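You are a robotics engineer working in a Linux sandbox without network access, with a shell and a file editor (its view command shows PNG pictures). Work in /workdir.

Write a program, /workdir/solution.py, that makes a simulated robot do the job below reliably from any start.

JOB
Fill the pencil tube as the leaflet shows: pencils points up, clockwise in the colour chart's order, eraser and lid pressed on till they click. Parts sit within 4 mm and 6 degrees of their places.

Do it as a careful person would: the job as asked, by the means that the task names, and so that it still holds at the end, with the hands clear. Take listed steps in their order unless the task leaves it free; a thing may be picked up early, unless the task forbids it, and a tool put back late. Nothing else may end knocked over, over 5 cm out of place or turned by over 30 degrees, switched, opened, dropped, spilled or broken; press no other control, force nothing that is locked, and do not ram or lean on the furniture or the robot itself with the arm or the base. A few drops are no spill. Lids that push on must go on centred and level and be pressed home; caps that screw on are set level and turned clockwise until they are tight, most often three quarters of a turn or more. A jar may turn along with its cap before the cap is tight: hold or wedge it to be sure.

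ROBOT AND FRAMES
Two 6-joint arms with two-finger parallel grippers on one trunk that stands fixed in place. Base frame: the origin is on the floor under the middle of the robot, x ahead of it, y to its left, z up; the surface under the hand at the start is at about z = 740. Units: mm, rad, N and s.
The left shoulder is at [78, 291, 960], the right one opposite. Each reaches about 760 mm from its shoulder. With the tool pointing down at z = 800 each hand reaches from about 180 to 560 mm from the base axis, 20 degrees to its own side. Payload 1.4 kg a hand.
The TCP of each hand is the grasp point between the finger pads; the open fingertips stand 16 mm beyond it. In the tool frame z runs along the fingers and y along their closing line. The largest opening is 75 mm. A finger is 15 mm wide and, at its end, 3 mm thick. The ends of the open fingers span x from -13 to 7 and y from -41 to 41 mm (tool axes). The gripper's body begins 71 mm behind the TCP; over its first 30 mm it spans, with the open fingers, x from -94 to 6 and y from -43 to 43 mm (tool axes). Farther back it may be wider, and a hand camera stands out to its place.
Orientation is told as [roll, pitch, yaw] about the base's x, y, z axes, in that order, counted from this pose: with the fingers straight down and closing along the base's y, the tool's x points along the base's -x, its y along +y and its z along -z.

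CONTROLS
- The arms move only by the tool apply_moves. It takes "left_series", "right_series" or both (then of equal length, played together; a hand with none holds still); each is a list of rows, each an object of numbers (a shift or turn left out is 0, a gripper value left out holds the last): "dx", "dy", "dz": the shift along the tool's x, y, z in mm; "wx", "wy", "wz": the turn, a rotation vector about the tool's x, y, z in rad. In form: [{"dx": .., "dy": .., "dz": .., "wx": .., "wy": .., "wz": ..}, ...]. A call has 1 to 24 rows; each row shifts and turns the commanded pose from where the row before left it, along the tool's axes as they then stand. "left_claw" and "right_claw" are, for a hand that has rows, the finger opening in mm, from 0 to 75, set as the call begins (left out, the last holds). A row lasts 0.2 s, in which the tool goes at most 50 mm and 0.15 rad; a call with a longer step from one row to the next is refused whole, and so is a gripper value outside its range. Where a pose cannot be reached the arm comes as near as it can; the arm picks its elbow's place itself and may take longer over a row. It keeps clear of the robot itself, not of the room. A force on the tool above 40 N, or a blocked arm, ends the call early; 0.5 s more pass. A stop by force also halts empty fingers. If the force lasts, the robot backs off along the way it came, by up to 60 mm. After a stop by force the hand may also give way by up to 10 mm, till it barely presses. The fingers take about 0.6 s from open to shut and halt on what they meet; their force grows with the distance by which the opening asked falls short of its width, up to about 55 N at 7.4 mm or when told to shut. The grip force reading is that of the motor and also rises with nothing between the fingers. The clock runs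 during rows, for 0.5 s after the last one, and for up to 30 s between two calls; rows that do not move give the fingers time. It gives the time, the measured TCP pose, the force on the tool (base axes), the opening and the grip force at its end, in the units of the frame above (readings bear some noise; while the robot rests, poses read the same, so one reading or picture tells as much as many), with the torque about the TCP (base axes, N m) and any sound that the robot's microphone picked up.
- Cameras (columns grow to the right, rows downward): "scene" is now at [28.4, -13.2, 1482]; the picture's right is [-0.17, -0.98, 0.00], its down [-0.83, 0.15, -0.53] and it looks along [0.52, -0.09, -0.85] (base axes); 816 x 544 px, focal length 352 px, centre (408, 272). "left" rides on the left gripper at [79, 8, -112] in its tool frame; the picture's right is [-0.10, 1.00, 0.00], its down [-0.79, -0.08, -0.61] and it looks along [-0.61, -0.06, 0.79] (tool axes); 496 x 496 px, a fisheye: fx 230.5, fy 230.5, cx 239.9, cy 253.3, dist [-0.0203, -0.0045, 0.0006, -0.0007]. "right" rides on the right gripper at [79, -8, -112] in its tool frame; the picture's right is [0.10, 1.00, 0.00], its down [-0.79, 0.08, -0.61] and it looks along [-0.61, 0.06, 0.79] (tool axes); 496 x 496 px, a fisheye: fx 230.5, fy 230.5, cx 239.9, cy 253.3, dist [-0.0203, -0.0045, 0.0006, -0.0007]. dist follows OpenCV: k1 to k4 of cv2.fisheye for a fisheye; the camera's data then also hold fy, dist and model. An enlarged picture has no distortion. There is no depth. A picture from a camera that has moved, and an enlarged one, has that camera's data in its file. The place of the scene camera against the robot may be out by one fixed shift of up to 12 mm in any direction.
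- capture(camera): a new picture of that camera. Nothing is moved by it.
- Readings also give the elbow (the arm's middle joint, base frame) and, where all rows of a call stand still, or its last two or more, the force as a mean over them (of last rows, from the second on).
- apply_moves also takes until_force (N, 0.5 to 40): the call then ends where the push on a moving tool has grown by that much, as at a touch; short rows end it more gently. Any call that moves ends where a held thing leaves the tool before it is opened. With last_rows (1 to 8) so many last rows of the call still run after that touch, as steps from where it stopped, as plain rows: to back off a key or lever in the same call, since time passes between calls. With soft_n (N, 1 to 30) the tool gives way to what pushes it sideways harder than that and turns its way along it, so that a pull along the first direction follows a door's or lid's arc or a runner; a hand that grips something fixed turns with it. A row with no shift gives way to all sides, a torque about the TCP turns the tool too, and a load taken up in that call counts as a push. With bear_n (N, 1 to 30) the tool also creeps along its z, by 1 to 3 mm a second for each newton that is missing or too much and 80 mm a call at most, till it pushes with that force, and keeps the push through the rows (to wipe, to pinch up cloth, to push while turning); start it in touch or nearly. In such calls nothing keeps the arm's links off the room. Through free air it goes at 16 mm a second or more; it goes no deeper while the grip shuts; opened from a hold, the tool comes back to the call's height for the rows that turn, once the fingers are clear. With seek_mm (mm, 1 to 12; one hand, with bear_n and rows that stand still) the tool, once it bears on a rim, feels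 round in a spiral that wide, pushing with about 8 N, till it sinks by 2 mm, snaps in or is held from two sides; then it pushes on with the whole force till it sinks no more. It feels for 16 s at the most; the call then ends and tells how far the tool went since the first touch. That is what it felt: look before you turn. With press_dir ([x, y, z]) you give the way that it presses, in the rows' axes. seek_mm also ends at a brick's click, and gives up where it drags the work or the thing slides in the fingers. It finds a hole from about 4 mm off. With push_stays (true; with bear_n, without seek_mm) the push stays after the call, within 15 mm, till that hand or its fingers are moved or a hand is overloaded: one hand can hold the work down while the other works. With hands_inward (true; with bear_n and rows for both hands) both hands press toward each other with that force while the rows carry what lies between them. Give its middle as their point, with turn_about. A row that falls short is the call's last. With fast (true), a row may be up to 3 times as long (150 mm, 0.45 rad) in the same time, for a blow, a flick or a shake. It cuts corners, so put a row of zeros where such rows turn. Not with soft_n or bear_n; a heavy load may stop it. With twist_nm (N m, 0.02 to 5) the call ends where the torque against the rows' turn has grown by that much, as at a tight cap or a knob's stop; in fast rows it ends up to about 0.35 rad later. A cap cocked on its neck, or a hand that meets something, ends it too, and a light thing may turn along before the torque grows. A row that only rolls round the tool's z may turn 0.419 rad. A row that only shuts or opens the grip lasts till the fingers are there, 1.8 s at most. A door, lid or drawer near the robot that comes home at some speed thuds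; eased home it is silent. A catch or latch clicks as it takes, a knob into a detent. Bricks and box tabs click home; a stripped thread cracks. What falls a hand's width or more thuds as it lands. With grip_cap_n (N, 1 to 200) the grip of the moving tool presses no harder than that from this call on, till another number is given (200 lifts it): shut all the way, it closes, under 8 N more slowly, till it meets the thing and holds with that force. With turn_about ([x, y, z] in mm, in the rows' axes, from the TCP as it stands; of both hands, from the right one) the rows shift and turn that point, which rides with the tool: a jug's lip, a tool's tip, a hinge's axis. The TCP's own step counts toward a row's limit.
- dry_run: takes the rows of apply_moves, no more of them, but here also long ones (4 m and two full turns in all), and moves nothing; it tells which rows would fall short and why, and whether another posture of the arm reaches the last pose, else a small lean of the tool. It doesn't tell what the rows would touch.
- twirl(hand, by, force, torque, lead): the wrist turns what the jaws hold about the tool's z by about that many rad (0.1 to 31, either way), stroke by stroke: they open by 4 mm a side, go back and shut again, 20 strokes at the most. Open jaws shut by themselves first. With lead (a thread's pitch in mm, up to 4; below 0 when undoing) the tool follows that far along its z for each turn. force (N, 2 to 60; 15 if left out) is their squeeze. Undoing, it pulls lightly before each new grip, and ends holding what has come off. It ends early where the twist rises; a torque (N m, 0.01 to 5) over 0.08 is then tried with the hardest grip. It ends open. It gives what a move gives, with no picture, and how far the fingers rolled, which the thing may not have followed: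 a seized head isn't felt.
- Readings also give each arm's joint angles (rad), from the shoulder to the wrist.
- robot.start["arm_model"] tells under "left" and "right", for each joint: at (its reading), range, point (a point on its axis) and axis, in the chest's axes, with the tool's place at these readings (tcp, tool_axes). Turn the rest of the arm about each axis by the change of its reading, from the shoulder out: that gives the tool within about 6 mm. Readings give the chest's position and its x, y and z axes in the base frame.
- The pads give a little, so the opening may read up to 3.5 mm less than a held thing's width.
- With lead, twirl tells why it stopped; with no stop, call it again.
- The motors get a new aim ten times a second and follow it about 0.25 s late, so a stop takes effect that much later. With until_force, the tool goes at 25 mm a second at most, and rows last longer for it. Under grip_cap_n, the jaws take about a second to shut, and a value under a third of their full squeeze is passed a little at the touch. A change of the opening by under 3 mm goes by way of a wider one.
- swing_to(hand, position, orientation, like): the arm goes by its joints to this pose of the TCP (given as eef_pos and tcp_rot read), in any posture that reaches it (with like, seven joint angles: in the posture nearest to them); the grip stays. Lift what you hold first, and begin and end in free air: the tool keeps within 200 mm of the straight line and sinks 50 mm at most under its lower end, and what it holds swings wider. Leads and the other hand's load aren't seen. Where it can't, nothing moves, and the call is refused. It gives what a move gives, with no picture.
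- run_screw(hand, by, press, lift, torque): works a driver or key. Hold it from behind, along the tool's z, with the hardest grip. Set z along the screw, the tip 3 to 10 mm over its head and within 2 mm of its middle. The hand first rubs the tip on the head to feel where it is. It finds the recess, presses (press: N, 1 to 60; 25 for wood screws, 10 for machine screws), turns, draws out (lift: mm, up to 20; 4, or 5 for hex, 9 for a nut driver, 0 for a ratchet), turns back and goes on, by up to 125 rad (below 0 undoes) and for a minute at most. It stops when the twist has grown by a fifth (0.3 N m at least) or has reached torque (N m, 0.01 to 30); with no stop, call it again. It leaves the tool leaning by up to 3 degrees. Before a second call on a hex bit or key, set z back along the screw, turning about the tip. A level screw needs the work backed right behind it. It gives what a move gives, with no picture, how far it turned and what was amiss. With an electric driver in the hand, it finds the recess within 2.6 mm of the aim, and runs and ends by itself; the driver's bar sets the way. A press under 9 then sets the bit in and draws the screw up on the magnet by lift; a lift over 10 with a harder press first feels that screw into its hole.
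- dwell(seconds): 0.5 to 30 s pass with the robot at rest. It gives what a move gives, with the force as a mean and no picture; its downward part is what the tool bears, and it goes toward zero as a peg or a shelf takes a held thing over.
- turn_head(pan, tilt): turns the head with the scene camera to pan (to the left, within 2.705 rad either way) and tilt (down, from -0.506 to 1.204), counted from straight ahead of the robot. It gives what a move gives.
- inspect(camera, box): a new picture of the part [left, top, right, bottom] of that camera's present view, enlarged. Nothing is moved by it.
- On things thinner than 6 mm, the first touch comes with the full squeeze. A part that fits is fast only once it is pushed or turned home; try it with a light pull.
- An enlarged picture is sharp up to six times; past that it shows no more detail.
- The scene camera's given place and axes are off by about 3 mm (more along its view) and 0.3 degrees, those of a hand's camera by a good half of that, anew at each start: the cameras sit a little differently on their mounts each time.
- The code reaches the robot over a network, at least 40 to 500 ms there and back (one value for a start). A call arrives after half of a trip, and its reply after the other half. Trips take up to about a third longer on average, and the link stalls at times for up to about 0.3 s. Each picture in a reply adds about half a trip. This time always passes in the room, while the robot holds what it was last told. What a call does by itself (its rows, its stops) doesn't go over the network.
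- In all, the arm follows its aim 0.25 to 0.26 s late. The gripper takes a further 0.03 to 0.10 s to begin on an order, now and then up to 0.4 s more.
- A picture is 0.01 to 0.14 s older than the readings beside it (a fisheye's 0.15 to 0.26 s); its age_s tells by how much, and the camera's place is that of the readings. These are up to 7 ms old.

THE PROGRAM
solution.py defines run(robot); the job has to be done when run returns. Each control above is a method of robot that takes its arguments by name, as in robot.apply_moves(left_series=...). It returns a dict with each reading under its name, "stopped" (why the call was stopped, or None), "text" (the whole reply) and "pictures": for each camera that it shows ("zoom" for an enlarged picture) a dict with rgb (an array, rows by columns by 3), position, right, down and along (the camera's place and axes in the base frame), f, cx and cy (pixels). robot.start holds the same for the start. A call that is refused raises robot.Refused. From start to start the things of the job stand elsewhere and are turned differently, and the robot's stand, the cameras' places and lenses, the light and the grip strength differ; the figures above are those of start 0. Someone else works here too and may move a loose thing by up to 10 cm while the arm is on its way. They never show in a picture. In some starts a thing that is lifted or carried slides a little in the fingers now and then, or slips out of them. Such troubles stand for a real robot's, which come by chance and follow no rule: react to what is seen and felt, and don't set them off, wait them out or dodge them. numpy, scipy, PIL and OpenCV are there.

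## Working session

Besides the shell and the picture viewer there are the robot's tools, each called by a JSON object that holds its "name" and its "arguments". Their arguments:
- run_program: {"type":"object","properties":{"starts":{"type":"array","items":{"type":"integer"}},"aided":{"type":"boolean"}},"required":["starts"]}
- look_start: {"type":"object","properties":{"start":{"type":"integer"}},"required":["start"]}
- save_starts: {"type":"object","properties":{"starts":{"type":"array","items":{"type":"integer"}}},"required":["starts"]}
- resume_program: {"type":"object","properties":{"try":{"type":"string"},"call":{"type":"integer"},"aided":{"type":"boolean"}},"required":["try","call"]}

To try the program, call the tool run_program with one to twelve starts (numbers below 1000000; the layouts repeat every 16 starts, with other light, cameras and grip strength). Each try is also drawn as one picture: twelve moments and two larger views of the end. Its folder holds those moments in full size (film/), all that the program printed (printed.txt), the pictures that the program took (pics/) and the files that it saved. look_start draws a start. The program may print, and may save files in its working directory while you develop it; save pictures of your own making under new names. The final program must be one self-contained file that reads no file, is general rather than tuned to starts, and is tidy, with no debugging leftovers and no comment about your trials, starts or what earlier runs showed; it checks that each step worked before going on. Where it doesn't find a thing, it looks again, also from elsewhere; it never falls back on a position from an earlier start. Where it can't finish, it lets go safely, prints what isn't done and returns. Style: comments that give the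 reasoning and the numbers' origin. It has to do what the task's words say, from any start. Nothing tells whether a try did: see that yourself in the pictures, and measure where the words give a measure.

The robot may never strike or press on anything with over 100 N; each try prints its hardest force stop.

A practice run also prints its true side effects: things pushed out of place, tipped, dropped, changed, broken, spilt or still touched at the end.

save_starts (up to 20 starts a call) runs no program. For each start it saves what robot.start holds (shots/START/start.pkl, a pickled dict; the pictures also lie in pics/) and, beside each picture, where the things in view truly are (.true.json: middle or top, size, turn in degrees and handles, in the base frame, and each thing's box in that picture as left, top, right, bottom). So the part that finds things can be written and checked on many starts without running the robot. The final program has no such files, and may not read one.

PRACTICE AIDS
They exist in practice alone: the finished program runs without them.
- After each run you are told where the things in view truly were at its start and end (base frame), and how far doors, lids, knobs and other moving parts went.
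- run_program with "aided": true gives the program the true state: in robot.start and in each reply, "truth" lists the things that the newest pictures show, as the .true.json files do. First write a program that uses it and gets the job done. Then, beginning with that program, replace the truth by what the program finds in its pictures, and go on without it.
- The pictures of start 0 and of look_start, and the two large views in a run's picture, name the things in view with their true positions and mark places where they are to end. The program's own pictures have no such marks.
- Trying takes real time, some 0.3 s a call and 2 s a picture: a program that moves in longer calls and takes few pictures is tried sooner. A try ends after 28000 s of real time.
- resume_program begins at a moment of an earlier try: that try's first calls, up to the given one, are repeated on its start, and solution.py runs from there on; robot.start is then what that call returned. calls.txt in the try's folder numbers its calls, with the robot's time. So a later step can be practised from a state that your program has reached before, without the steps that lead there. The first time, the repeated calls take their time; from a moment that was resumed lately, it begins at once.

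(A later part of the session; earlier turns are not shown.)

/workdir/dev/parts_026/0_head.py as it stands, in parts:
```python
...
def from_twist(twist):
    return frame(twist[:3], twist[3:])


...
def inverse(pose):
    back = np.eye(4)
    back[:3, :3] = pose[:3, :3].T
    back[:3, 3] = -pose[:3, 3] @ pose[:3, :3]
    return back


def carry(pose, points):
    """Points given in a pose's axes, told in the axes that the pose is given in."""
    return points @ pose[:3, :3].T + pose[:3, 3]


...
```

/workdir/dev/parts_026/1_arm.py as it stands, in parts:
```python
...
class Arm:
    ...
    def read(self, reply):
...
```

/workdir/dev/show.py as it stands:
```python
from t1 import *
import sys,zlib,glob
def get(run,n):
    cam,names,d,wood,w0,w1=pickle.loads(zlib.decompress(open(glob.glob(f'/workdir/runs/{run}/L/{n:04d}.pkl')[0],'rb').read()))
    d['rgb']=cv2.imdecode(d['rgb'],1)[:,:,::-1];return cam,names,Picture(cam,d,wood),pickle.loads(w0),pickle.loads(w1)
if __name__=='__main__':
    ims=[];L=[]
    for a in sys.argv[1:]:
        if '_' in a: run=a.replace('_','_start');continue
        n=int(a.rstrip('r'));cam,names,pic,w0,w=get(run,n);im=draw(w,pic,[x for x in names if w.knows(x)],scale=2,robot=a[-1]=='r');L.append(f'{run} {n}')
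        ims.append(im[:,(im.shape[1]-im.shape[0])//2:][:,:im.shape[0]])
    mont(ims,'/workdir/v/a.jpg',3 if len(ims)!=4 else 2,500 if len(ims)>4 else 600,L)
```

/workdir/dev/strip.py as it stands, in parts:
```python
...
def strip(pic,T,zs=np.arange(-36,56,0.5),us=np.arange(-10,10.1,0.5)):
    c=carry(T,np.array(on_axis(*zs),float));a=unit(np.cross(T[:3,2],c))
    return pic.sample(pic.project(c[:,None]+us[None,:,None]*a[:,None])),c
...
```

```bash
cd /workdir/runs; seg(){ awk -v a=$2 -v b=$3 '$1+0>=a && $1+0<=b' $1/log.txt | cut -c1-165; }; grep -A1 "== fit" 026_start68/log.txt | grep LOOK | cut -c1-100; seg 026_start68 750 766; echo; seg 026_start67 505 575; cd ../dev; python3 show.py 026_68 728 734 736 751
```

```text
27 LOOK scene f2035 tube:q0.92/160 d0.1  T[-10   1   2]
66 LOOK scene f2042 insert:q0.90/187 d0.5  T[-9  2  5]
113 LOOK scene f2035 eraser:q0.85/34 d1.6  T[-5 -1  0]
150 LOOK scene f2035 red:q0.88/80 d0.1  T[-6 -2  0]
218 LOOK scene f2035 orange:q0.93/80 d0.0  T[-6 -2  0]
290 LOOK scene f2035 yellow:q0.97/80 d0.1  T[-6 -3  0]
362 LOOK scene f2042 green:q0.92/80 d0.7  T[-5 -2  0]
439 LOOK scene f2035 teal:q0.88/80 d1.1  T[-5 -2  0]
514 LOOK scene f2035 blue:q0.98/80 d2.7  T[-6 -3  0]
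582 LOOK scene f2042 purple:q0.95/80 d3.6  T[-5 -2  0]
645 LOOK scene f2035 pink:q0.91/80 d5.9  T[-5 -3 -1]
728 LOOK scene f2035 brown:q0.96/80 d7.9  T[-5 -1  0]
752 LOOK scene f2035 brown:q0.81/80 d1.9  T[ 0 -3  0]
825 LOOK scene f2035 black:q0.45/80 d7.0  T[ -5 -12   0]
893 LOOK scene f2035 lid:q0.96/136 d0.5  T[ 0 -2 -6]
750 LOOK scene f2042 holder:q0.82/96 d0.1  T[-5 -1  0]
751 == fit brown
752 LOOK scene f2035 brown:q0.81/80 d1.9  T[ 0 -3  0]
752 == take brown 19
753 TRAVEL left t=1328.7 to [441.3  72.8 872.5] room 1.14 w18.8 
754 LOOK left f778 brown:q0.91/78 d3.4  T[ 0 -3 -1]
755  sl 6.0 10.3 0.4 -22.5 > 0.8 1.8 0.7 r -3 -4 1 
756  sl 6.0 11.1 2.1 -21.8 > 1.9 -1.3 0.5 r 1 -4 -6 
757 LOOK left f845 brown:q0.83/80 d1.1  T[ 0 -3 -1]
758  sl 2.5 15.6 -1.1 -34.7 > 0.8 -0.2 -1.0 r 7 17 1 
759 LOOK left f899 brown:q0.75/80 d0.9  T[ 0 -3 -1]
760  sl 1.8 9.9 -0.1 -24.1 > 0.9 -0.1 -0.4 r 1 -2 0 
761 LOOK left f958 brown:q0.70/78 d1.0  T[ 1 -4 -1]
762 CLAW left (0, 20) w6.0 grip 21.1 F[-5.2  1.8  2.4] 
763  sl 8.0 0.0 0.0 35.0 > -0.3 -0.1 1.4 r -1 1 -0 
763 == hand_over
764 TRAVEL left t=1350.0 to [ 461.1  -49.7 1031.1] room 1.09 w6.0 
765 LOOK scene f2035 brown:q0.94/54 d5.3 | [ 29.2  60.  243.6] lean [-764 -116] sd [4.2 1.8 1.6] T[ 3 -3 -8]
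765 == take brown 30
766 TRAVEL right t=1354.8 to [ 435.7 -184.8 1121.5] room 1.03 w30.5 

505 TRAVEL left t=684.1 to [ 249.9  536.6 1056.6] room 0.74 w29.8 
506 == approach 0.78569375163738
507 TRAVEL right t=688.8 to [ 511.  -147.7 1098.6] room 0.41 w6.2 
508 LOOK right f266 green:q0.93/52 d1.0 | [ 11.3  13.3 192.7] lean [ 35 -27] sd [2.4 2.7 2. ] T[ 1  7 -2]
509 LOOK scene f1867 green:q1.00/40 d0.9 insert:q0.80/37 d0.1 tube:q0.84/121 d0.1 | [ 10.7  12.6 192.4] lean [ 42 -25] sd [1.7 0.7 1.6] T[ 0  7 -2]
510  sr 1.5 4.5 1.1 -0.5 > 2.2 2.2 2.9 r 2 -16 -17 
511  sr 1.5 2.2 2.2 2.9 > -2.5 -0.5 -1.6 r -5 7 -30 
512  sr 1.5 -2.5 -0.5 -1.6 > 0.9 1.0 3.2 r -3 -6 -30 
513  sr 1.5 0.9 1.0 3.2 > -0.8 0.4 -1.2 r -6 6 -28 
514 LOOK right f420 green:q1.00/22 d0.3 insert:q0.51/19 d0.7 tube:q0.55/24 d3.1 | [ 15.5  11.8 194.2] lean [-7 -5] sd [1.  1.1 1.3] T[ 1  7 -2]
515  sr 2.5 -0.2 -0.2 -20.1 > 0.0 0.3 -0.3 r -3 -8 -31 
516  sr 2.5 -0.1 -0.1 -20.2 > 1.0 0.7 1.8 r -2 -3 -35 
517  sr 2.5 0.2 0.1 -19.6 > 1.2 0.2 1.8 r -2 -0 -34 
518  sr 2.5 0.8 0.2 -18.6 > -0.7 -0.7 -1.4 r -2 -0 -34 
519  sr 2.5 0.1 -0.5 -20.0 > -0.1 -0.1 -0.5 r -1 1 -35 
520 LOOK right f493 green:hid insert:q0.72/58 d0.3 tube:q0.81/104 d3.0 | [14.1 11.6 92.8] lean [ 1 -1] sd [0.6 0.9 1.1] T[ 2  7 -1]
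521  sr 1.5 1.1 0.0 -6.0 > -0.8 -0.4 -1.9 r -2 4 -38 
521 == insert 0.78569375163738
522 LOOK right f485 green:hid insert:q0.62/60 d0.3 tube:q0.79/112 d1.5 | [17.8  9.9 89.2] lean [-7  3] sd [0.9 1.5 1.2] T[ 1  7 -2]
523 LOOK scene f1867 green:q0.96/30 d0.7 insert:q0.69/38 d0.1 tube:q0.87/115 d0.1 | [17.2  9.8 89.5] lean [-4  5] sd [0.4 0.3 0.9] T[ 1  7 -2]
524  sr 0.6 -2.5 -0.3 -7.2 > 0.1 -1.2 -0.1 r 1 1 -37 
525  sr 0.6 0.1 -1.2 -0.1 > -0.2 -0.6 0.1 r -0 0 -34 
526  sr 0.6 -0.2 -0.6 0.1 > -0.5 1.2 0.6 r 8 -0 -29 
527  sr 0.6 -0.5 1.2 0.6 > 0.1 0.6 -0.2 r 2 -3 -21 
527 == sink 0.78569375163738
528  sr 0.6 0.1 0.6 -4.0 > -1.5 -0.7 -0.6 r -1 2 -18 F 5 0 2 push 0 z 79.1 
529  sr 0.6 -1.6 -0.6 -5.5 > -5.7 -2.7 -5.2 r -8 17 -23 F 6 2 4 push 0 z 78.9 
530  sr 0.6 -5.7 -2.7 -2.0 > 2.6 0.4 2.0 r 3 -5 -29 F 2 0 1 push 2 z 74.9 
531  sr 0.6 2.5 0.4 -6.5 > -2.3 -1.2 -2.3 r -1 11 -31 F 2 1 3 push 0 z 70.7 
532  sr 0.6 -2.3 -1.2 -6.6 > -1.1 -1.0 -0.6 r -1 -2 -25 F -1 -1 1 push 0 z 64.8 
533  sr 0.6 -1.2 -1.0 -8.7 > -2.4 -0.2 -1.8 r -0 6 -28 F 0 1 2 push 0 z 58.0 
534 LOOK right f556 green:hid insert:q0.69/58 d0.2 tube:q0.84/111 d1.1 | [18.2 10.1 58. ] lean [-3  7] sd [1.3 2.1 1.2] T[-1  5 -1]
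535  sr 0.6 -2.9 -1.2 -5.2 > -2.5 -1.7 -1.4 r -3 7 -12 F 6 0 1 push 0 z 54.1 
536  sr 0.6 -2.5 -1.7 -3.3 > -2.3 -2.4 -2.0 r -3 7 -14 F 5 1 1 push 0 z 52.8 
537  sr 0.6 -2.3 -2.4 -2.1 > -1.9 -2.6 -1.6 r -5 6 -2 F 6 0 1 push 0 z 52.4 
538  sr 0.6 -1.9 -2.6 -2.0 > -0.7 -2.0 -0.7 r -1 1 -0 F 2 0 2 push 2 z 51.0 
539  sr 0.6 -0.7 -2.0 -2.1 > -0.6 -1.8 -1.8 r -0 1 0 F 4 1 1 push 2 z 50.7 
540 LOOK right f509 green:hid insert:q0.72/54 d0.2 tube:q0.76/106 d2.0 | [17.3 10.2 51. ] lean [-1  0] sd [1.8 2.9 1.4] T[-1  5 -1]
541  sr 0.6 -2.3 -0.7 -2.0 > 5.1 3.2 2.1 r 13 -23 7 F 0 0 2 push 5 z 46.8 
541 == release
543 LOOK scene f1874 green:hid insert:q0.60/35 d0.6 tube:q0.81/121 d0.5 | [ 9.  11.6 46.5] lean [29  0] sd [3.1 5.1 2.1] T[ 3  6 -1]
543 PRINT green: the green has missed its hole
543 == recover
544 CLAW right (0, 20) w6.2 grip 19.7 F[ 0.3 -0.6  1.4] 
546  sr 8.0 0.0 0.0 40.1 > 1.9 2.2 4.2 r 1 -10 2 
547  sr 8.0 0.6 0.7 41.5 > -1.1 -0.0 -0.6 r -4 1 -0 
548  sr 8.0 0.1 0.7 41.2 > -0.7 -0.0 3.5 r -7 -10 -5 
549  sr 8.0 -0.6 0.7 44.8 > 0.5 1.0 -1.6 r -9 4 -4 
550 TRAVEL right t=738.2 to [ 241.3 -547.6 1051.8] room 0.74 w6.1 
552 LOOK scene f1874 holder:q0.82/95 d0.3  T[1 7 0]
553 == fit green
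553 == approach 0.7853333347290072
554 TRAVEL right t=744.6 to [ 506.5 -149.  1108.1] room 0.46 w6.1 
555 LOOK right f264 green:q0.98/52 d8.4 | [ 22.   14.5 200.8] lean [-34 -11] sd [2.5 3.  2. ] T[0 7 0]
556 LOOK scene f1867 green:q1.00/38 d0.9 insert:q0.66/34 d0.1 tube:q0.81/121 d0.4 | [ 22.1  13.3 201. ] lean [-35 -11] sd [1.7 0.8 1.7] T[ 0  7 -1]
557  sr 1.5 -4.4 -6.0 -9.0 > -2.4 -1.1 -1.4 r -7 12 -27 
558  sr 1.5 -2.4 -1.1 -1.4 > 3.6 1.3 4.1 r 3 -10 -33 
559  sr 1.5 3.6 1.3 4.1 > 1.6 0.9 2.4 r 1 -7 -29 
560  sr 1.5 1.6 0.9 2.4 > -2.7 0.1 -3.1 r -3 8 -29 
561  sr 1.5 -2.7 0.1 -3.1 > 2.9 1.3 3.5 r 3 -17 -28 
562  sr 1.5 2.9 1.3 3.5 > -0.9 0.8 -0.7 r 2 -1 -38 
563 LOOK right f404 green:q1.00/22 d0.2 insert:q0.63/47 d0.5 tube:q0.69/54 d2.6 | [ 14.4  11.2 193.3] lean [ 3 -1] sd [0.9 1.  1.2] T[ 1  8 -1]
564  sr 2.5 -0.0 0.2 -19.9 > 1.4 0.1 1.0 r 1 -6 -36 
565  sr 2.5 0.3 0.2 -19.7 > -0.0 0.1 0.5 r 1 -2 -37 
566  sr 2.5 0.3 0.3 -19.5 > -0.1 0.2 -0.3 r 1 -5 -38 
567  sr 2.5 0.3 0.4 -19.6 > -0.0 0.0 0.8 r -0 -0 -37 
568  sr 2.5 0.3 0.4 -18.9 > 0.8 0.3 0.0 r -1 -4 -37 
569 LOOK right f548 green:hid insert:q0.72/52 d0.1 tube:q0.79/113 d1.5 | [14.2 11.2 92.9] lean [ 1 -4] sd [0.5 0.9 1.1] T[1 7 0]
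570  sr 1.5 0.8 0.3 -6.1 > -1.2 -0.0 -1.7 r -4 2 -33 
570 == insert 0.7853333347290072
571 LOOK right f538 green:hid insert:q0.58/57 d0.1 tube:q0.84/112 d0.8 | [17.6  9.6 88.8] lean [-6 -2] sd [0.9 1.5 1.2] T[1 6 0]
572 LOOK scene f1867 green:q0.96/30 d1.4 insert:q0.67/30 d0.1 tube:q0.87/117 d0.1 | [16.4  9.3 89.7] lean [-4 -1] sd [0.4 0.3 0.8] T[ 1  7 -1]
573  sr 0.6 -2.1 0.6 -7.3 > -0.9 0.3 -0.7 r 3 1 -64 
574  sr 0.6 -0.9 0.3 -0.7 > 0.2 -0.1 0.0 r 2 -2 -64 
574 == sink 0.7853333347290072
575  sr 0.6 0.2 -0.1 -4.0 > -0.1 -0.5 -3.6 r 2 2 -76 F 0 1 2 push 0 z 81.9 Traceback (most recent call last):
  File "/workdir/dev/show.py", line 10, in <module>
    n=int(a.rstrip('r'));cam,names,pic,w0,w=get(run,n);im=draw(w,pic,[x for x in names if w.knows(x)],scale=2,robot=a[-1]=='r');L.append(f'{run} {n}')
                                            ~~~^^^^^^^
  File "/workdir/dev/show.py", line 4, in get
    cam,names,d,wood,w0,w1=pickle.loads(zlib.decompress(open(glob.glob(f'/workdir/runs/{run}/L/{n:04d}.pkl')[0],'rb').read()))
                                                             ~~~~~~~~~~~~~~~~~~~~~~~~~~~~~~~~~~~~~~~~~~~~~~~^^^
IndexError: list index out of range
```

View /workdir/v/a.jpg

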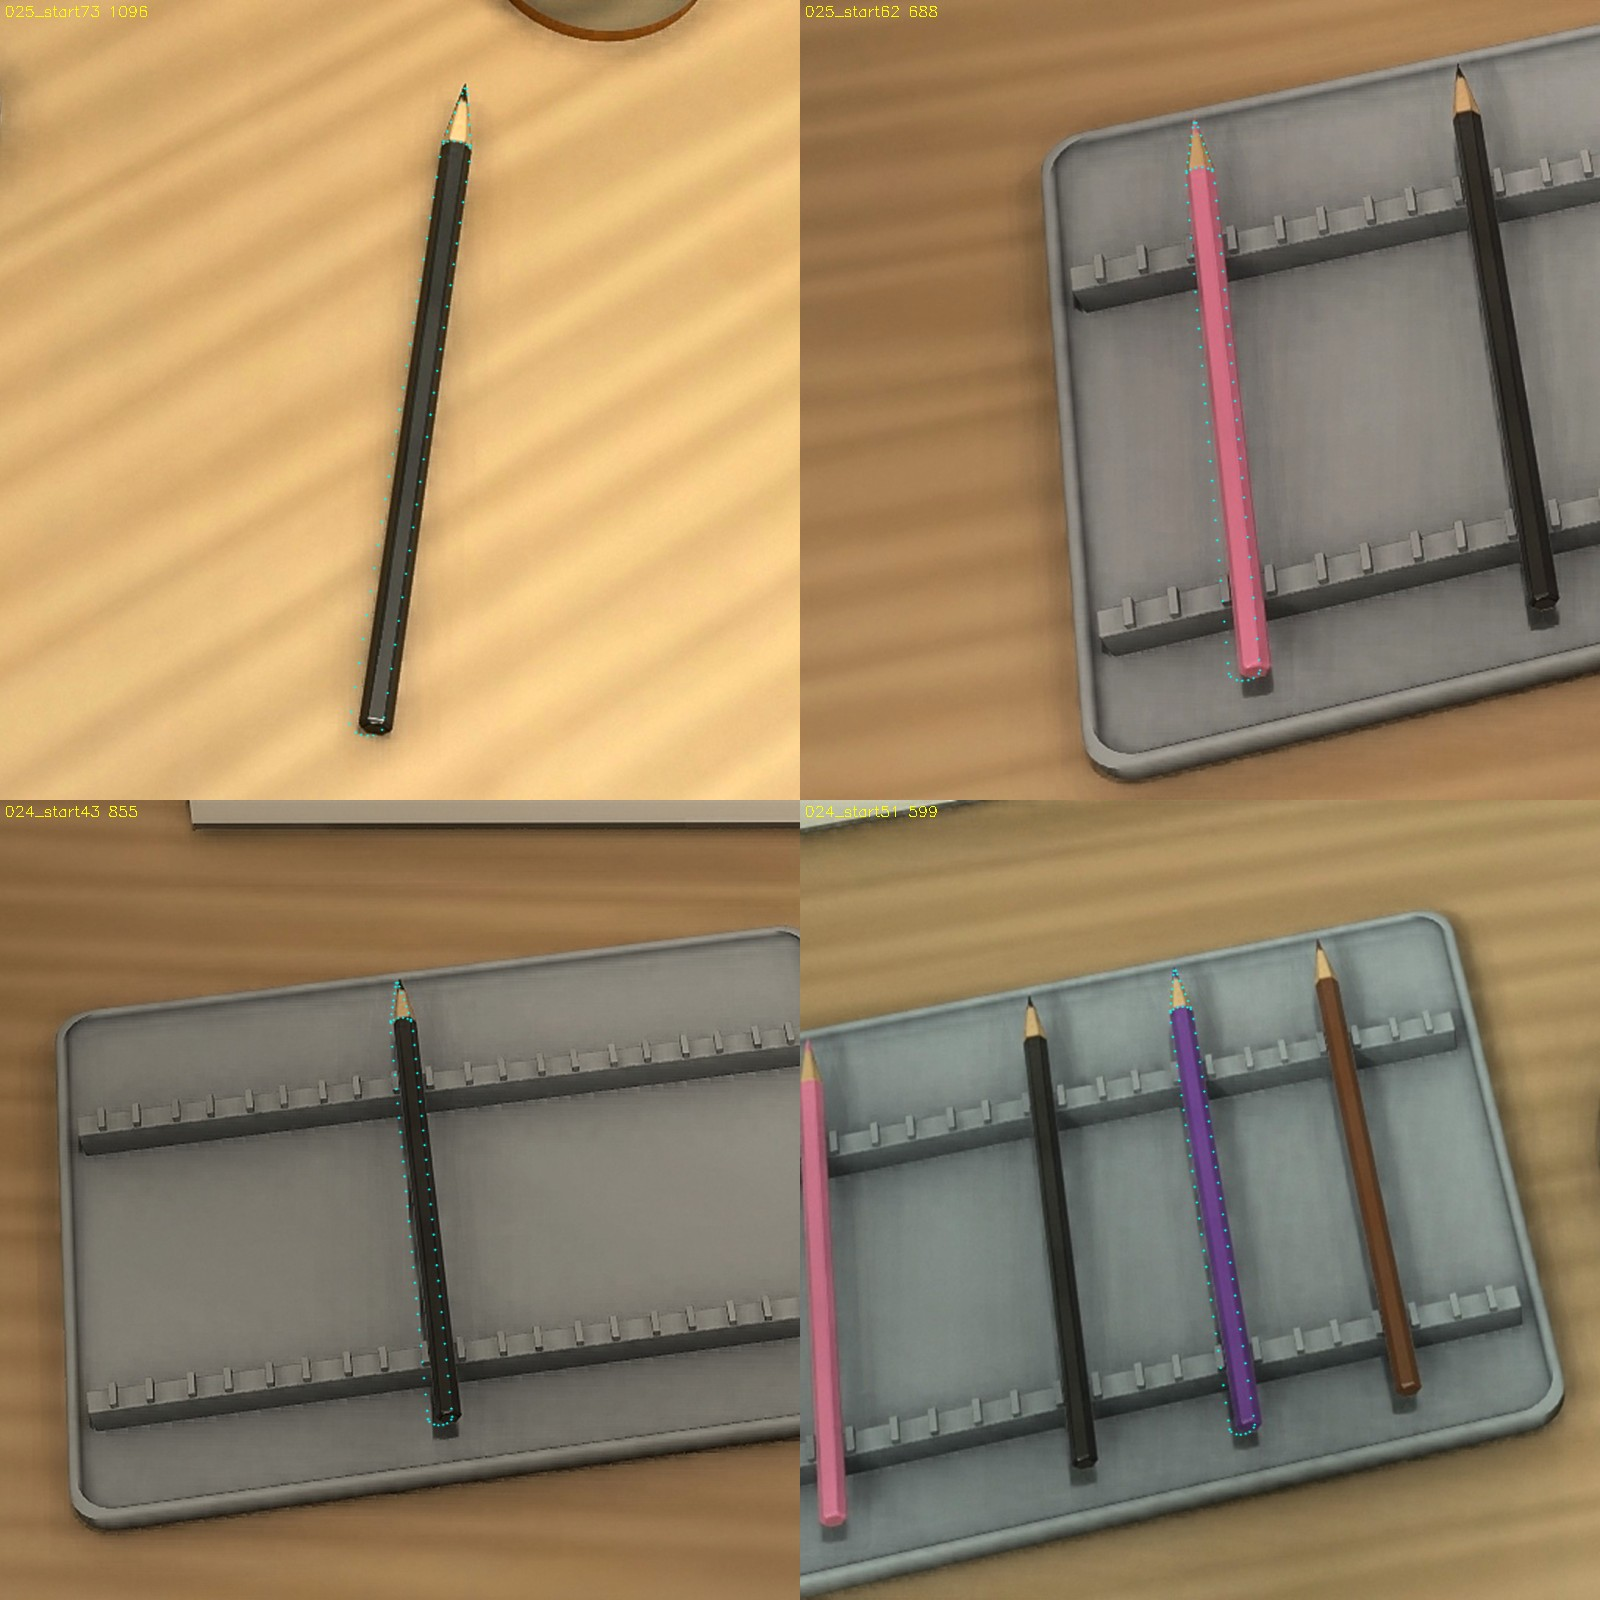

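```bash
cd /workdir/dev; cat show.py; python3 show.py 026_start68 728 734 736 752 2>&1 | tail -3
```

```text
from t1 import *
import sys,zlib,glob
def get(run,n):
    cam,names,d,wood,w0,w1=pickle.loads(zlib.decompress(open(glob.glob(f'/workdir/runs/{run}/L/{n:04d}.pkl')[0],'rb').read()))
    d['rgb']=cv2.imdecode(d['rgb'],1)[:,:,::-1];return cam,names,Picture(cam,d,wood),pickle.loads(w0),pickle.loads(w1)
if __name__=='__main__':
    ims=[];L=[]
    for a in sys.argv[1:]:
        if '_' in a: run=a.replace('_','_start');continue
        n=int(a.rstrip('r'));cam,names,pic,w0,w=get(run,n);im=draw(w,pic,[x for x in names if w.knows(x)],scale=2,robot=a[-1]=='r');L.append(f'{run} {n}')
        ims.append(im[:,(im.shape[1]-im.shape[0])//2:][:,:im.shape[0]])
    mont(ims,'/workdir/v/a.jpg',3 if len(ims)!=4 else 2,500 if len(ims)>4 else 600,L)
    cam,names,d,wood,w0,w1=pickle.loads(zlib.decompress(open(glob.glob(f'/workdir/runs/{run}/L/{n:04d}.pkl')[0],'rb').read()))
                                                             ~~~~~~~~~~~~~~~~~~~~~~~~~~~~~~~~~~~~~~~~~~~~~~~^^^
IndexError: list index out of range
```

```bash
cd /workdir/dev; ls /workdir/runs/026_start68/L | awk '$1+0>=724 && $1+0<=760' | tr '\n' ' '; python3 show.py 026_68 728 734 736r 752 2>&1 | tail -3
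```

```text
0727.pkl 0728.pkl 0731.pkl 0734.pkl 0736.pkl 0750.pkl 0752.pkl 0754.pkl 0757.pkl 0759.pkl 
```

View /workdir/v/a.jpg

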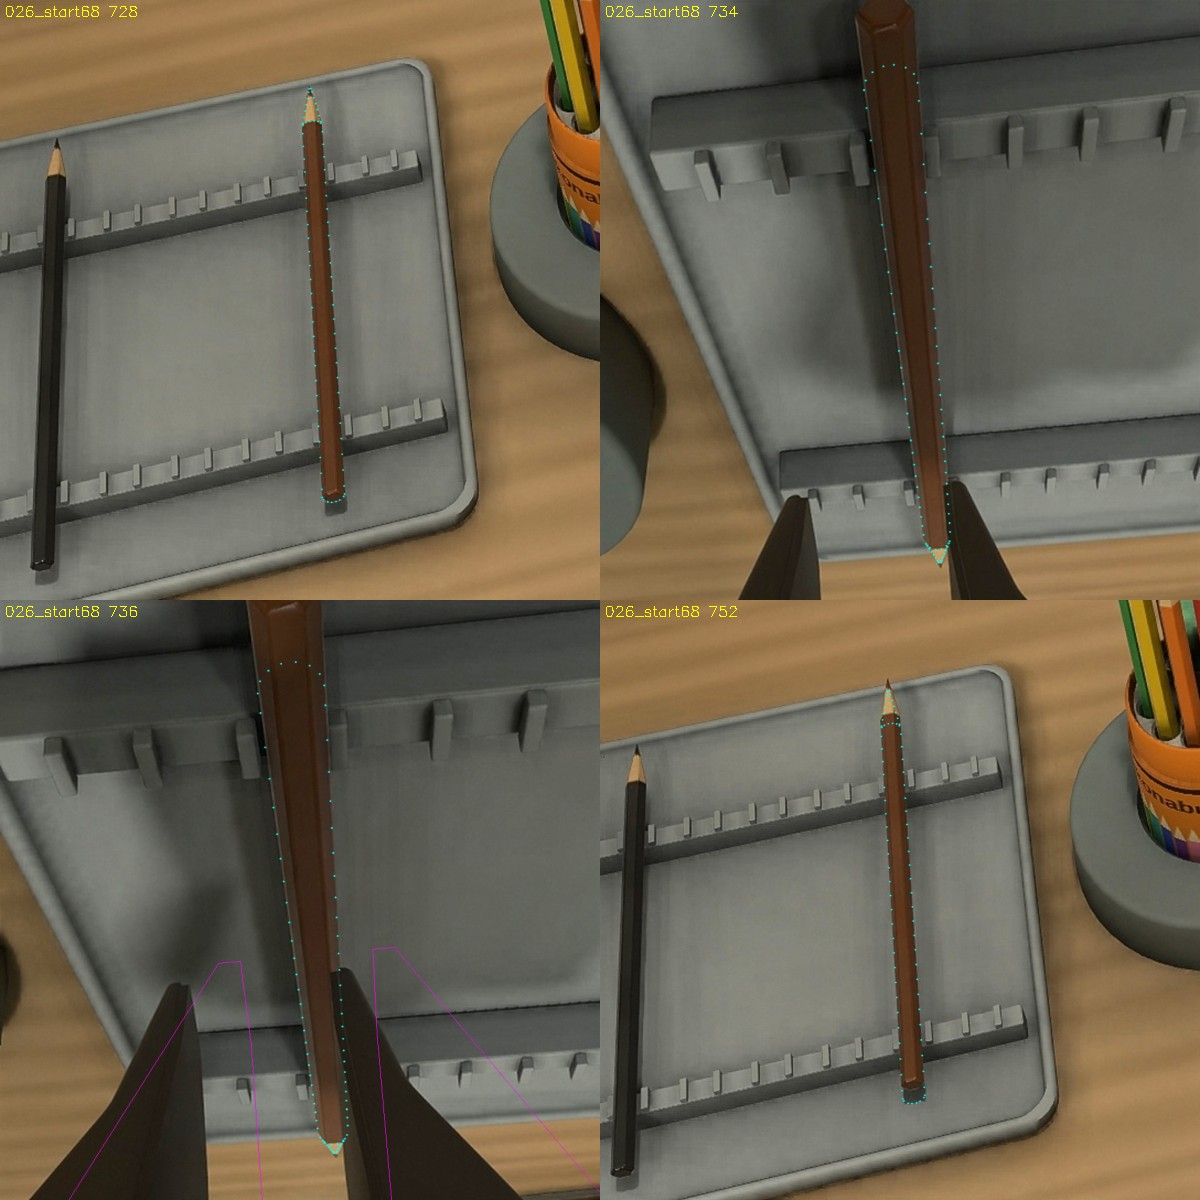

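```bash
cd /workdir/dev; cat > mnt.py <<'E'
from show import *
import os
for run in sys.argv[1:]:
  for d in sorted(glob.glob(f'/workdir/runs/{run}*')):
    fs=sorted(os.listdir(d+'/L'));out=[]
    for side in('left','right'):
      o=[]
      for f in [fs[int(k*(len(fs)-1))] for k in (.2,.4,.6,.8,1)]:
        w=pickle.loads(pickle.loads(zlib.decompress(open(d+'/L/'+f,'rb').read()))[5])
        # shift of the pad's place as the camera sees it, tool axes
        A=w.offset[side]@from_twist(w.state[w.slot[side]])@inverse(w.offset[side])
        o.append(' '.join(f'{v:4.1f}' for v in carry(A,PAD)-PAD))
      print(d[-11:],side[0],' | '.join(o))
E
python3 mnt.py 026
```

```text
Traceback (most recent call last):
  File "/workdir/dev/mnt.py", line 9, in <module>
    w=pickle.loads(pickle.loads(zlib.decompress(open(d+'/L/'+f,'rb').read()))[5])
                   ~~~~~~~~~~~~~~~~~~~~~~~~~~~~~~~~~~~~~~~~~~~~~~~~~~~~~~~~~~^^^
TypeError: 'Job' object is not subscriptable
```

```bash
cd /workdir/dev; sed -i "s/fs=sorted(os.listdir(d+'\/L'))/fs=sorted(f for f in os.listdir(d+'\/L') if f[0].isdigit() and f[4]=='.')/" mnt.py; python3 mnt.py 026; grep -n "pickle.dump\|def " h.py | head -40
```

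```text
26_start105 l -1.7 -2.0  0.1 | -2.3 -2.0 -0.1 | -2.4 -2.0 -0.2 | -2.5 -2.0 -0.1 | -2.6 -2.0 -0.3
26_start105 r  0.4  1.0 -0.3 |  1.0  1.0 -1.0 |  0.9  1.1 -1.0 |  0.7  1.1 -0.9 |  0.3  1.1 -0.8
026_start65 l -0.1  0.2  0.1 | -0.3 -0.4  0.3 |  0.1 -0.7  0.5 | -0.0 -0.7  0.6 | -0.0 -0.8  0.9
026_start65 r  0.7  0.9 -1.4 |  0.7  1.0 -1.3 |  0.6  1.0 -1.3 |  0.6  1.0 -1.3 |  0.7  1.0 -1.6
026_start66 l -0.0  0.0  0.0 |  1.7 -1.0 -0.8 |  2.5 -1.6 -0.6 |  2.8 -1.9 -0.6 |  2.8 -2.0 -0.4
026_start66 r  0.8  1.2 -0.2 |  0.9  1.3 -0.1 |  0.7  1.3 -0.3 |  0.7  1.3 -0.3 |  0.7  1.3 -0.6
026_start67 l  0.0 -0.0 -0.0 |  0.7  0.1  0.1 |  1.3 -0.1  0.1 |  1.4 -0.2  0.3 |  1.5 -0.2  0.6
026_start67 r  0.8 -0.1 -1.0 | -0.0 -0.0 -0.9 | -0.4  0.0 -0.8 | -0.4  0.0 -0.9 | -0.3  0.0 -1.2
026_start68 l  0.4  0.6 -0.4 | -0.0 -4.1 -4.9 | -0.5 -5.7 -6.8 | -0.7 -6.1 -7.7 | -0.5 -6.1 -8.3
026_start68 r  0.1  0.6 -0.1 |  1.0  0.6 -1.3 |  1.2  0.6 -1.3 |  1.4  0.6 -1.5 |  1.6  0.6 -2.0
026_start69 l  0.4  0.2 -0.1 |  1.5 -0.2  0.9 |  1.8 -0.5  1.4 |  2.0 -0.5  2.0 |  2.0 -0.5  2.3
026_start69 r  0.4  1.9 -0.1 | -0.3  1.9 -0.6 | -0.7  2.0 -0.8 | -0.9  2.0 -1.1 | -0.9  2.0 -1.2
026_start70 l  0.0 -0.0  0.0 |  1.5 -0.8 -0.2 |  1.8 -1.2  0.1 |  2.0 -1.0 -0.1 |  2.1 -1.0  0.2
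026_start70 r -0.7  1.1  0.9 | -1.8  1.3  0.1 | -2.2  1.3 -0.1 | -2.4  1.3 -0.3 | -2.5  1.3 -0.5
026_start71 l -0.0  0.3  0.2 | -0.5 -2.5 -3.0 | -0.2 -2.8 -4.0 |  0.1 -2.7 -4.4 | -0.1 -2.7 -4.8
026_start71 r  0.5 -1.6  0.5 |  1.5 -1.6  0.3 |  1.5 -1.6  0.4 |  1.4 -1.6  0.3 |  1.5 -1.6  0.0
026_start72 l  0.4  0.1 -0.0 |  1.8 -0.3 -0.1 |  2.4 -0.6  0.2 |  2.7 -0.7  0.3 |  2.6 -0.6  0.7
026_start72 r -0.1 -1.9  0.3 | -0.5 -1.8  0.2 | -0.9 -1.8  0.0 | -1.1 -1.8 -0.0 | -1.1 -1.8 -0.3
026_start74 l  0.1  0.0  0.1 |  0.5 -0.5 -0.3 |  0.8 -0.6 -0.3 |  1.0 -0.6 -0.2 |  0.9 -0.6 -0.1
026_start74 r  0.9 -1.2 -0.6 |  0.9 -1.1 -1.0 |  1.1 -1.1 -1.2 |  1.0 -1.1 -1.3 |  0.9 -1.1 -1.2
026_start75 l -0.2 -0.1  0.4 |  1.4 -3.1 -1.8 |  2.6 -3.4 -2.3 |  3.1 -3.4 -2.6 |  3.6 -3.3 -2.7
026_start75 r  0.8 -0.4  0.1 |  0.4 -0.4 -0.3 |  0.5 -0.4 -0.3 |  0.4 -0.4 -0.5 |  0.4 -0.4 -0.8
026_start89 l  0.5 -0.7 -1.5 | -0.3 -0.6 -2.5 | -0.7 -0.6 -3.0 | -0.7 -0.6 -3.0 | -0.7 -0.7 -3.2
026_start89 r -0.2 -0.9  0.4 |  0.2 -0.9  0.5 |  0.2 -1.0  1.0 |  0.2 -1.0  1.2 | -0.1 -1.0  1.5
11:    def __init__(s,robot,n=0): s.r=robot;s.n=n;s.start=robot.start;s.Refused=robot.Refused;s.truth={};s.wall={}
12:    def __getattr__(s,k):
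14:        def call(**a):
22:def log(*a): print(*a,file=LOG)
23:def install(robot,n=0):
26:    def wrap_(cls,name,f):
29:    def fit(o,s,pic,name):
32:    def enl(o,s,cam,box):
33:        p=o(s,cam,box);Q['w']=LIGHT or pickle.dumps(s.world);return p
35:    def save(s,cam,names):
38:        open(f'L/{spy.n:04d}.pkl','wb').write(zlib.compress(pickle.dumps((cam,names,d,s.views[cam].wood,Q['w'],pickle.dumps(s.world))),1))
39:    def look(o,s,cam,names,*a,**k):
49:    def conf(o,s,name,g):
52:    def extra():
54:    def steer(o,s,arm,goal,point,allowed,stride,push=None):
63:    def travel(o,s,arm,goal,**k):
67:    def claw(o,s,arm,*a,**k):
71:        def f(o,s,*a,nm=nm,**k):
75:    def play(o,s,arm,aims,*a,**k):
81:def ck(job):
86:    open(f'L/ck{SPY.n:04d}.pkl','wb').write(zlib.compress(pickle.dumps(job),1));job.rig.robot=r
88:def restore(robot,run,n):
```

```bash
cd /workdir/dev; cat > mnt2.py <<'E'
from show import *
import os
d='/workdir/runs/'+sys.argv[1].replace('_','_start');side=sys.argv[2];last=np.zeros(3)
lines={}
for l in open(d+'/log.txt'):
    if 'LOOK' in l: lines[int(l.split()[0])]=l.strip()[:120]
for f in sorted(f for f in os.listdir(d+'/L') if f[0].isdigit() and f[4]=='.'):
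    w=pickle.loads(pickle.loads(zlib.decompress(open(d+'/L/'+f,'rb').read()))[5])
    A=w.offset[side]@from_twist(w.state[w.slot[side]])@inverse(w.offset[side]);v=carry(A,PAD)-PAD
    if np.linalg.norm(v-last)>.3: print(np.round(v,1),np.round(np.sqrt(np.diag(w.covariance)[w.slot[side]][:3]),1),lines.get(int(f[:4])))
    last=v
E
python3 mnt2.py 026_68 left; echo; python3 mnt2.py 026_71 left; echo;  python3 mnt2.py 026_75 left
```

```text
[ 0.3  0.6 -0.1] [1.7 1.7 1.7] 152 LOOK left f467 red:q0.88/80 d22.5  T[-6 -2  0]
[ 0.7 -0.4 -0.3] [1.6 1.6 1.6] 163 LOOK scene f2035 red:q0.58/50 d13.4 | [ 44.2  58.2 249.2] lean [-786 -129] sd [5.4 1.8 1.4] T[ 10   5 -25]
[ 0.9 -1.4 -2. ] [1.6 1.6 1.6] 165 LOOK right f411 red:q0.66/77 d22.8 | [ 40.6  46.  237.6] lean [-783 -121] sd [2.6 1.2 1. ] T[ -1   8 -14]
[ 0.2 -2.3 -2.5] [1.5 1.5 1.5] 231 LOOK scene f2035 orange:q0.95/48 d12.4 | [ 40.9  59.1 241.7] lean [-758 -118] sd [4.5 1.7 1.8] T[  7  -4 -13]
[ 0.3 -2.7 -3.4] [1.5 1.5 1.5] 233 LOOK right f425 orange:q0.85/70 d15.2 | [ 40.   52.2 234.3] lean [-764 -128] sd [2.3 1.3 1.1] T[ 0 -3 -5]
[ 0.5 -3.1 -3.8] [1.5 1.5 1.5] 292 LOOK left f774 yellow:q0.93/78 d7.1  T[-6 -3  0]
[-0.  -3.7 -4. ] [1.5 1.5 1.5] 304 LOOK scene f2042 yellow:q0.64/48 d9.6 | [ 37.5  63.2 237.5] lean [-773 -104] sd [4.5 1.6 1.9] T[  7  -2 -14]
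[-0.  -4.  -4.6] [1.5 1.5 1.5] 306 LOOK right f432 yellow:q0.86/70 d11.6 | [ 36.6  56.7 232.8] lean [-780 -118] sd [2.3 1.3 1.2] T[-1  0 -7]
[-0.3 -4.6 -5.3] [1.4 1.4 1.4] 378 LOOK right f435 green:q0.88/68 d7.9 | [ 34.6  53.8 240.5] lean [-773 -145] sd [2.3 1.3 1.2] T[-2 -2 -3]
[ 0.  -4.7 -5.3] [1.4 1.4 1.4] 442 LOOK left f798 teal:q0.88/80 d3.3  T[-5 -2  0]
[-0.2 -5.  -5.9] [1.4 1.4 1.4] 456 LOOK right f432 teal:q0.84/65 d9.3 | [ 32.9  58.1 232.8] lean [-777 -126] sd [2.2 1.4 1.2] T[ 0 -3 -4]
[-0.4 -5.6 -6.3] [1.4 1.3 1.4] 528 LOOK scene f2035 blue:q0.94/50 d7.2 | [ 36.6  62.7 236.5] lean [-757  -93] sd [4.2 1.6 2. ] T[  5  -3 -11]
[-0.5 -5.7 -6.7] [1.4 1.3 1.4] 530 LOOK right f386 blue:q0.90/65 d7.9 | [ 37.2  58.9 233.3] lean [-772 -126] sd [2.  1.2 1.2] T[-2 -3 -4]
[-0.6 -5.8 -7.2] [1.3 1.3 1.3] 597 LOOK right f385 purple:q0.90/65 d7.9 | [ 30.8  52.2 240.7] lean [-761 -123] sd [2.1 1.3 1.1] T[-2 -1 -3]
[-0.7 -6.1 -7.8] [1.3 1.3 1.3] 658 LOOK right f384 pink:q0.90/66 d6.4 | [ 33.   60.1 235.6] lean [-759 -122] sd [2.  1.3 1.2] T[-1 -2 -3]
[-0.4 -6.1 -7.7] [1.3 1.3 1.3] 754 LOOK left f778 brown:q0.91/78 d3.4  T[ 0 -3 -1]

[-0.   0.4  0. ] [1.7 1.7 1.7] 174 LOOK left f423 red:q0.91/78 d16.3  T[-10   3   0]
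[-0.5 -0.9  0. ] [1.6 1.6 1.6] 185 LOOK scene f2062 red:q0.93/49 d10.8 | [224.6 154.4 243.3] lean [-744 -262] sd [4.9 2.3 1.9] T[  2  -1 -12]
[-0.3 -1.2 -1.3] [1.6 1.6 1.5] 187 LOOK right f412 red:q0.86/74 d17.2 | [224.2 145.3 236. ] lean [-746 -261] sd [2.7 1.9 1.6] T[-6  2 -4]
[-0.3 -1.7 -1.3] [1.6 1.5 1.5] 260 LOOK scene f2070 orange:q0.88/52 d3.6 | [215.1 158.2 244.2] lean [-737 -266] sd [4.6 2.5 2.1] T[  1   0 -10]
[-0.3 -1.8 -2. ] [1.6 1.5 1.4] 262 LOOK right f499 orange:q0.87/66 d11.0 | [215.4 152.3 238.9] lean [-741 -274] sd [2.6 2.4 1.8] T[-5  2 -4]
[-0.7 -1.8 -2.3] [1.5 1.5 1.4] 314 LOOK left f768 yellow:q0.92/78 d3.7  T[-9  2  0]
[-0.6 -2.3 -2.2] [1.5 1.5 1.4] 327 LOOK scene f2062 yellow:q0.90/50 d5.4 | [221.4 150.8 242.2] lean [-739 -244] sd [4.4 2.5 2. ] T[ 1  0 -9]
[-0.5 -2.5 -2.8] [1.5 1.5 1.4] 329 LOOK right f374 yellow:q0.93/68 d10.8 | [221.2 145.2 236.7] lean [-743 -254] sd [2.4 2.2 1.7] T[-6  2 -4]
[-0.1 -3.1 -3.4] [1.4 1.4 1.3] 518 LOOK left f734 teal:q0.94/80 d3.4  T[-8  3  0]
[-0.1 -2.5 -4. ] [1.3 1.3 1.2] 677 LOOK scene f2070 purple:q0.96/54 d6.1 | [215.5 140.  242.5] lean [-738 -215] sd [4.2 2.6 2.1] T[-10   3   1]

[-0.1 -1.   0.3] [1.6 1.6 1.6] 174 LOOK scene f2017 red:q0.90/50 d9.3 | [ 78.1  86.7 244.4] lean [-720 -332] sd [5.1 1.8 1.8] T[  5   2 -10]
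[ 0.1 -1.5 -0.7] [1.6 1.6 1.6] 176 LOOK right f419 red:q0.86/66 d11.6 | [ 78.7  80.2 237.6] lean [-722 -335] sd [2.4 1.3 1.2] T[-2  2 -2]
[ 0.8 -1.7 -1. ] [1.6 1.5 1.5] 238 LOOK left f782 orange:q0.89/80 d3.6  T[-5  2  0]
[ 0.8 -2.1 -1. ] [1.5 1.5 1.5] 251 LOOK scene f2071 orange:q0.96/52 d4.2 | [ 73.2  83.5 243.8] lean [-719 -334] sd [4.5 1.7 1.6] T[ 0  2 -5]
[ 1.2 -3.  -1.6] [1.5 1.5 1.4] 326 LOOK scene f2053 yellow:q0.95/50 d6.9 | [ 76.7  82.5 248.6] lean [-758 -344] sd [4.5 1.7 1.3] T[-2  2 -3]
[ 1.7 -3.1 -1.8] [1.5 1.4 1.4] 391 LOOK left f813 green:q0.87/80 d1.9  T[-4  3  0]
[ 2.4 -3.3 -2.2] [1.4 1.4 1.3] 494 LOOK left f806 teal:q0.84/80 d4.4  T[-4  3  0]
[ 3.4 -3.5 -2.7] [1.3 1.3 1.2] 785 LOOK left f784 brown:q0.84/80 d3.8  T[-4  2  0]
```

```bash
cd /workdir/dev; seg(){ awk -v a=$2 -v b=$3 '$1+0>=a && $1+0<=b' $1/log.txt | cut -c1-165; }; seg ../runs/026_start68 150 175; python3 show.py 026_68 163r 165r 231r 233r
```

```text
150 LOOK scene f2035 red:q0.88/80 d0.1  T[-6 -2  0]
150 == take red 19
151 TRAVEL left t=293.9 to [446.5 202.5 869.6] room 0.98 w19.2 
152 LOOK left f467 red:q0.88/80 d22.5  T[-6 -2  0]
153  sl 6.0 15.6 -4.7 -17.7 > 2.8 0.4 1.9 r -8 -3 2 
154  sl 6.0 18.4 -4.3 -15.7 > 4.2 0.8 2.6 r -2 -11 2 
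155 LOOK left f755 red:q0.96/78 d0.2  T[-6 -2  0]
156  sl 2.5 17.2 0.1 -32.1 > 1.9 -1.5 1.2 r -2 -5 -4 
157 LOOK left f824 red:q0.77/80 d0.9  T[-6 -2  0]
158  sl 1.8 10.5 -1.2 -21.8 > 0.5 0.5 -0.5 r -7 5 -2 
159 LOOK left f930 red:q0.59/78 d1.4  T[-6 -2  0]
160 CLAW left (0, 20) w6.4 grip 21.7 F[-5.1  0.8  2.2] 
161  sl 8.0 0.0 0.0 35.0 > -2.7 0.1 -1.0 r -3 6 -5 
161 == hand_over
162 TRAVEL left t=313.6 to [ 459.2  -51.9 1033.3] room 1.09 w6.4 
163 LOOK scene f2035 red:q0.58/50 d13.4 | [ 44.2  58.2 249.2] lean [-786 -129] sd [5.4 1.8 1.4] T[ 10   5 -25]
163 == take red 30
164 TRAVEL right t=319.0 to [ 415.6 -205.8 1141.4] room 0.91 w30.1 
165 LOOK right f411 red:q0.66/77 d22.8 | [ 40.6  46.  237.6] lean [-783 -121] sd [2.6 1.2 1. ] T[ -1   8 -14]
166  sr 6.0 18.0 17.5 -17.8 > -0.8 0.8 3.6 r 6 -12 2 
167  sr 6.0 17.2 18.3 -14.3 > 0.4 0.4 1.6 r 4 -2 -2 
168 LOOK right f421 red:q0.63/69 d2.3 | [ 40.6  45.3 236.5] lean [-783 -121] sd [2.3 1.2 1. ] T[ -3   8 -13]
169  sr 2.5 20.4 26.4 -17.9 > -1.1 1.4 -3.5 r -4 13 5 
170  sr 2.5 -1.1 1.4 -3.5 > -0.6 0.9 0.1 r -3 2 2 
171 LOOK right f374 red:q0.64/67 d1.7 | [ 40.5  45.2 236. ] lean [-783 -122] sd [2.1 1.2 1. ] T[ -3   8 -12]
172  sr 1.8 12.8 18.9 -12.4 > 0.0 1.3 -0.7 r -6 15 -0 
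173 LOOK right f344 red:q0.65/67 d0.7 | [ 40.4  45.  235.7] lean [-783 -122] sd [2.1 1.2 1. ] T[ -3   8 -12]
174 CLAW right (0, 20) w5.7 grip 21.1 F[-1.5 -1.5  2. ] 
175 CLAW left (30,) w30.7 grip 0.1 F[ 3.  -2.2  0.4] 
```

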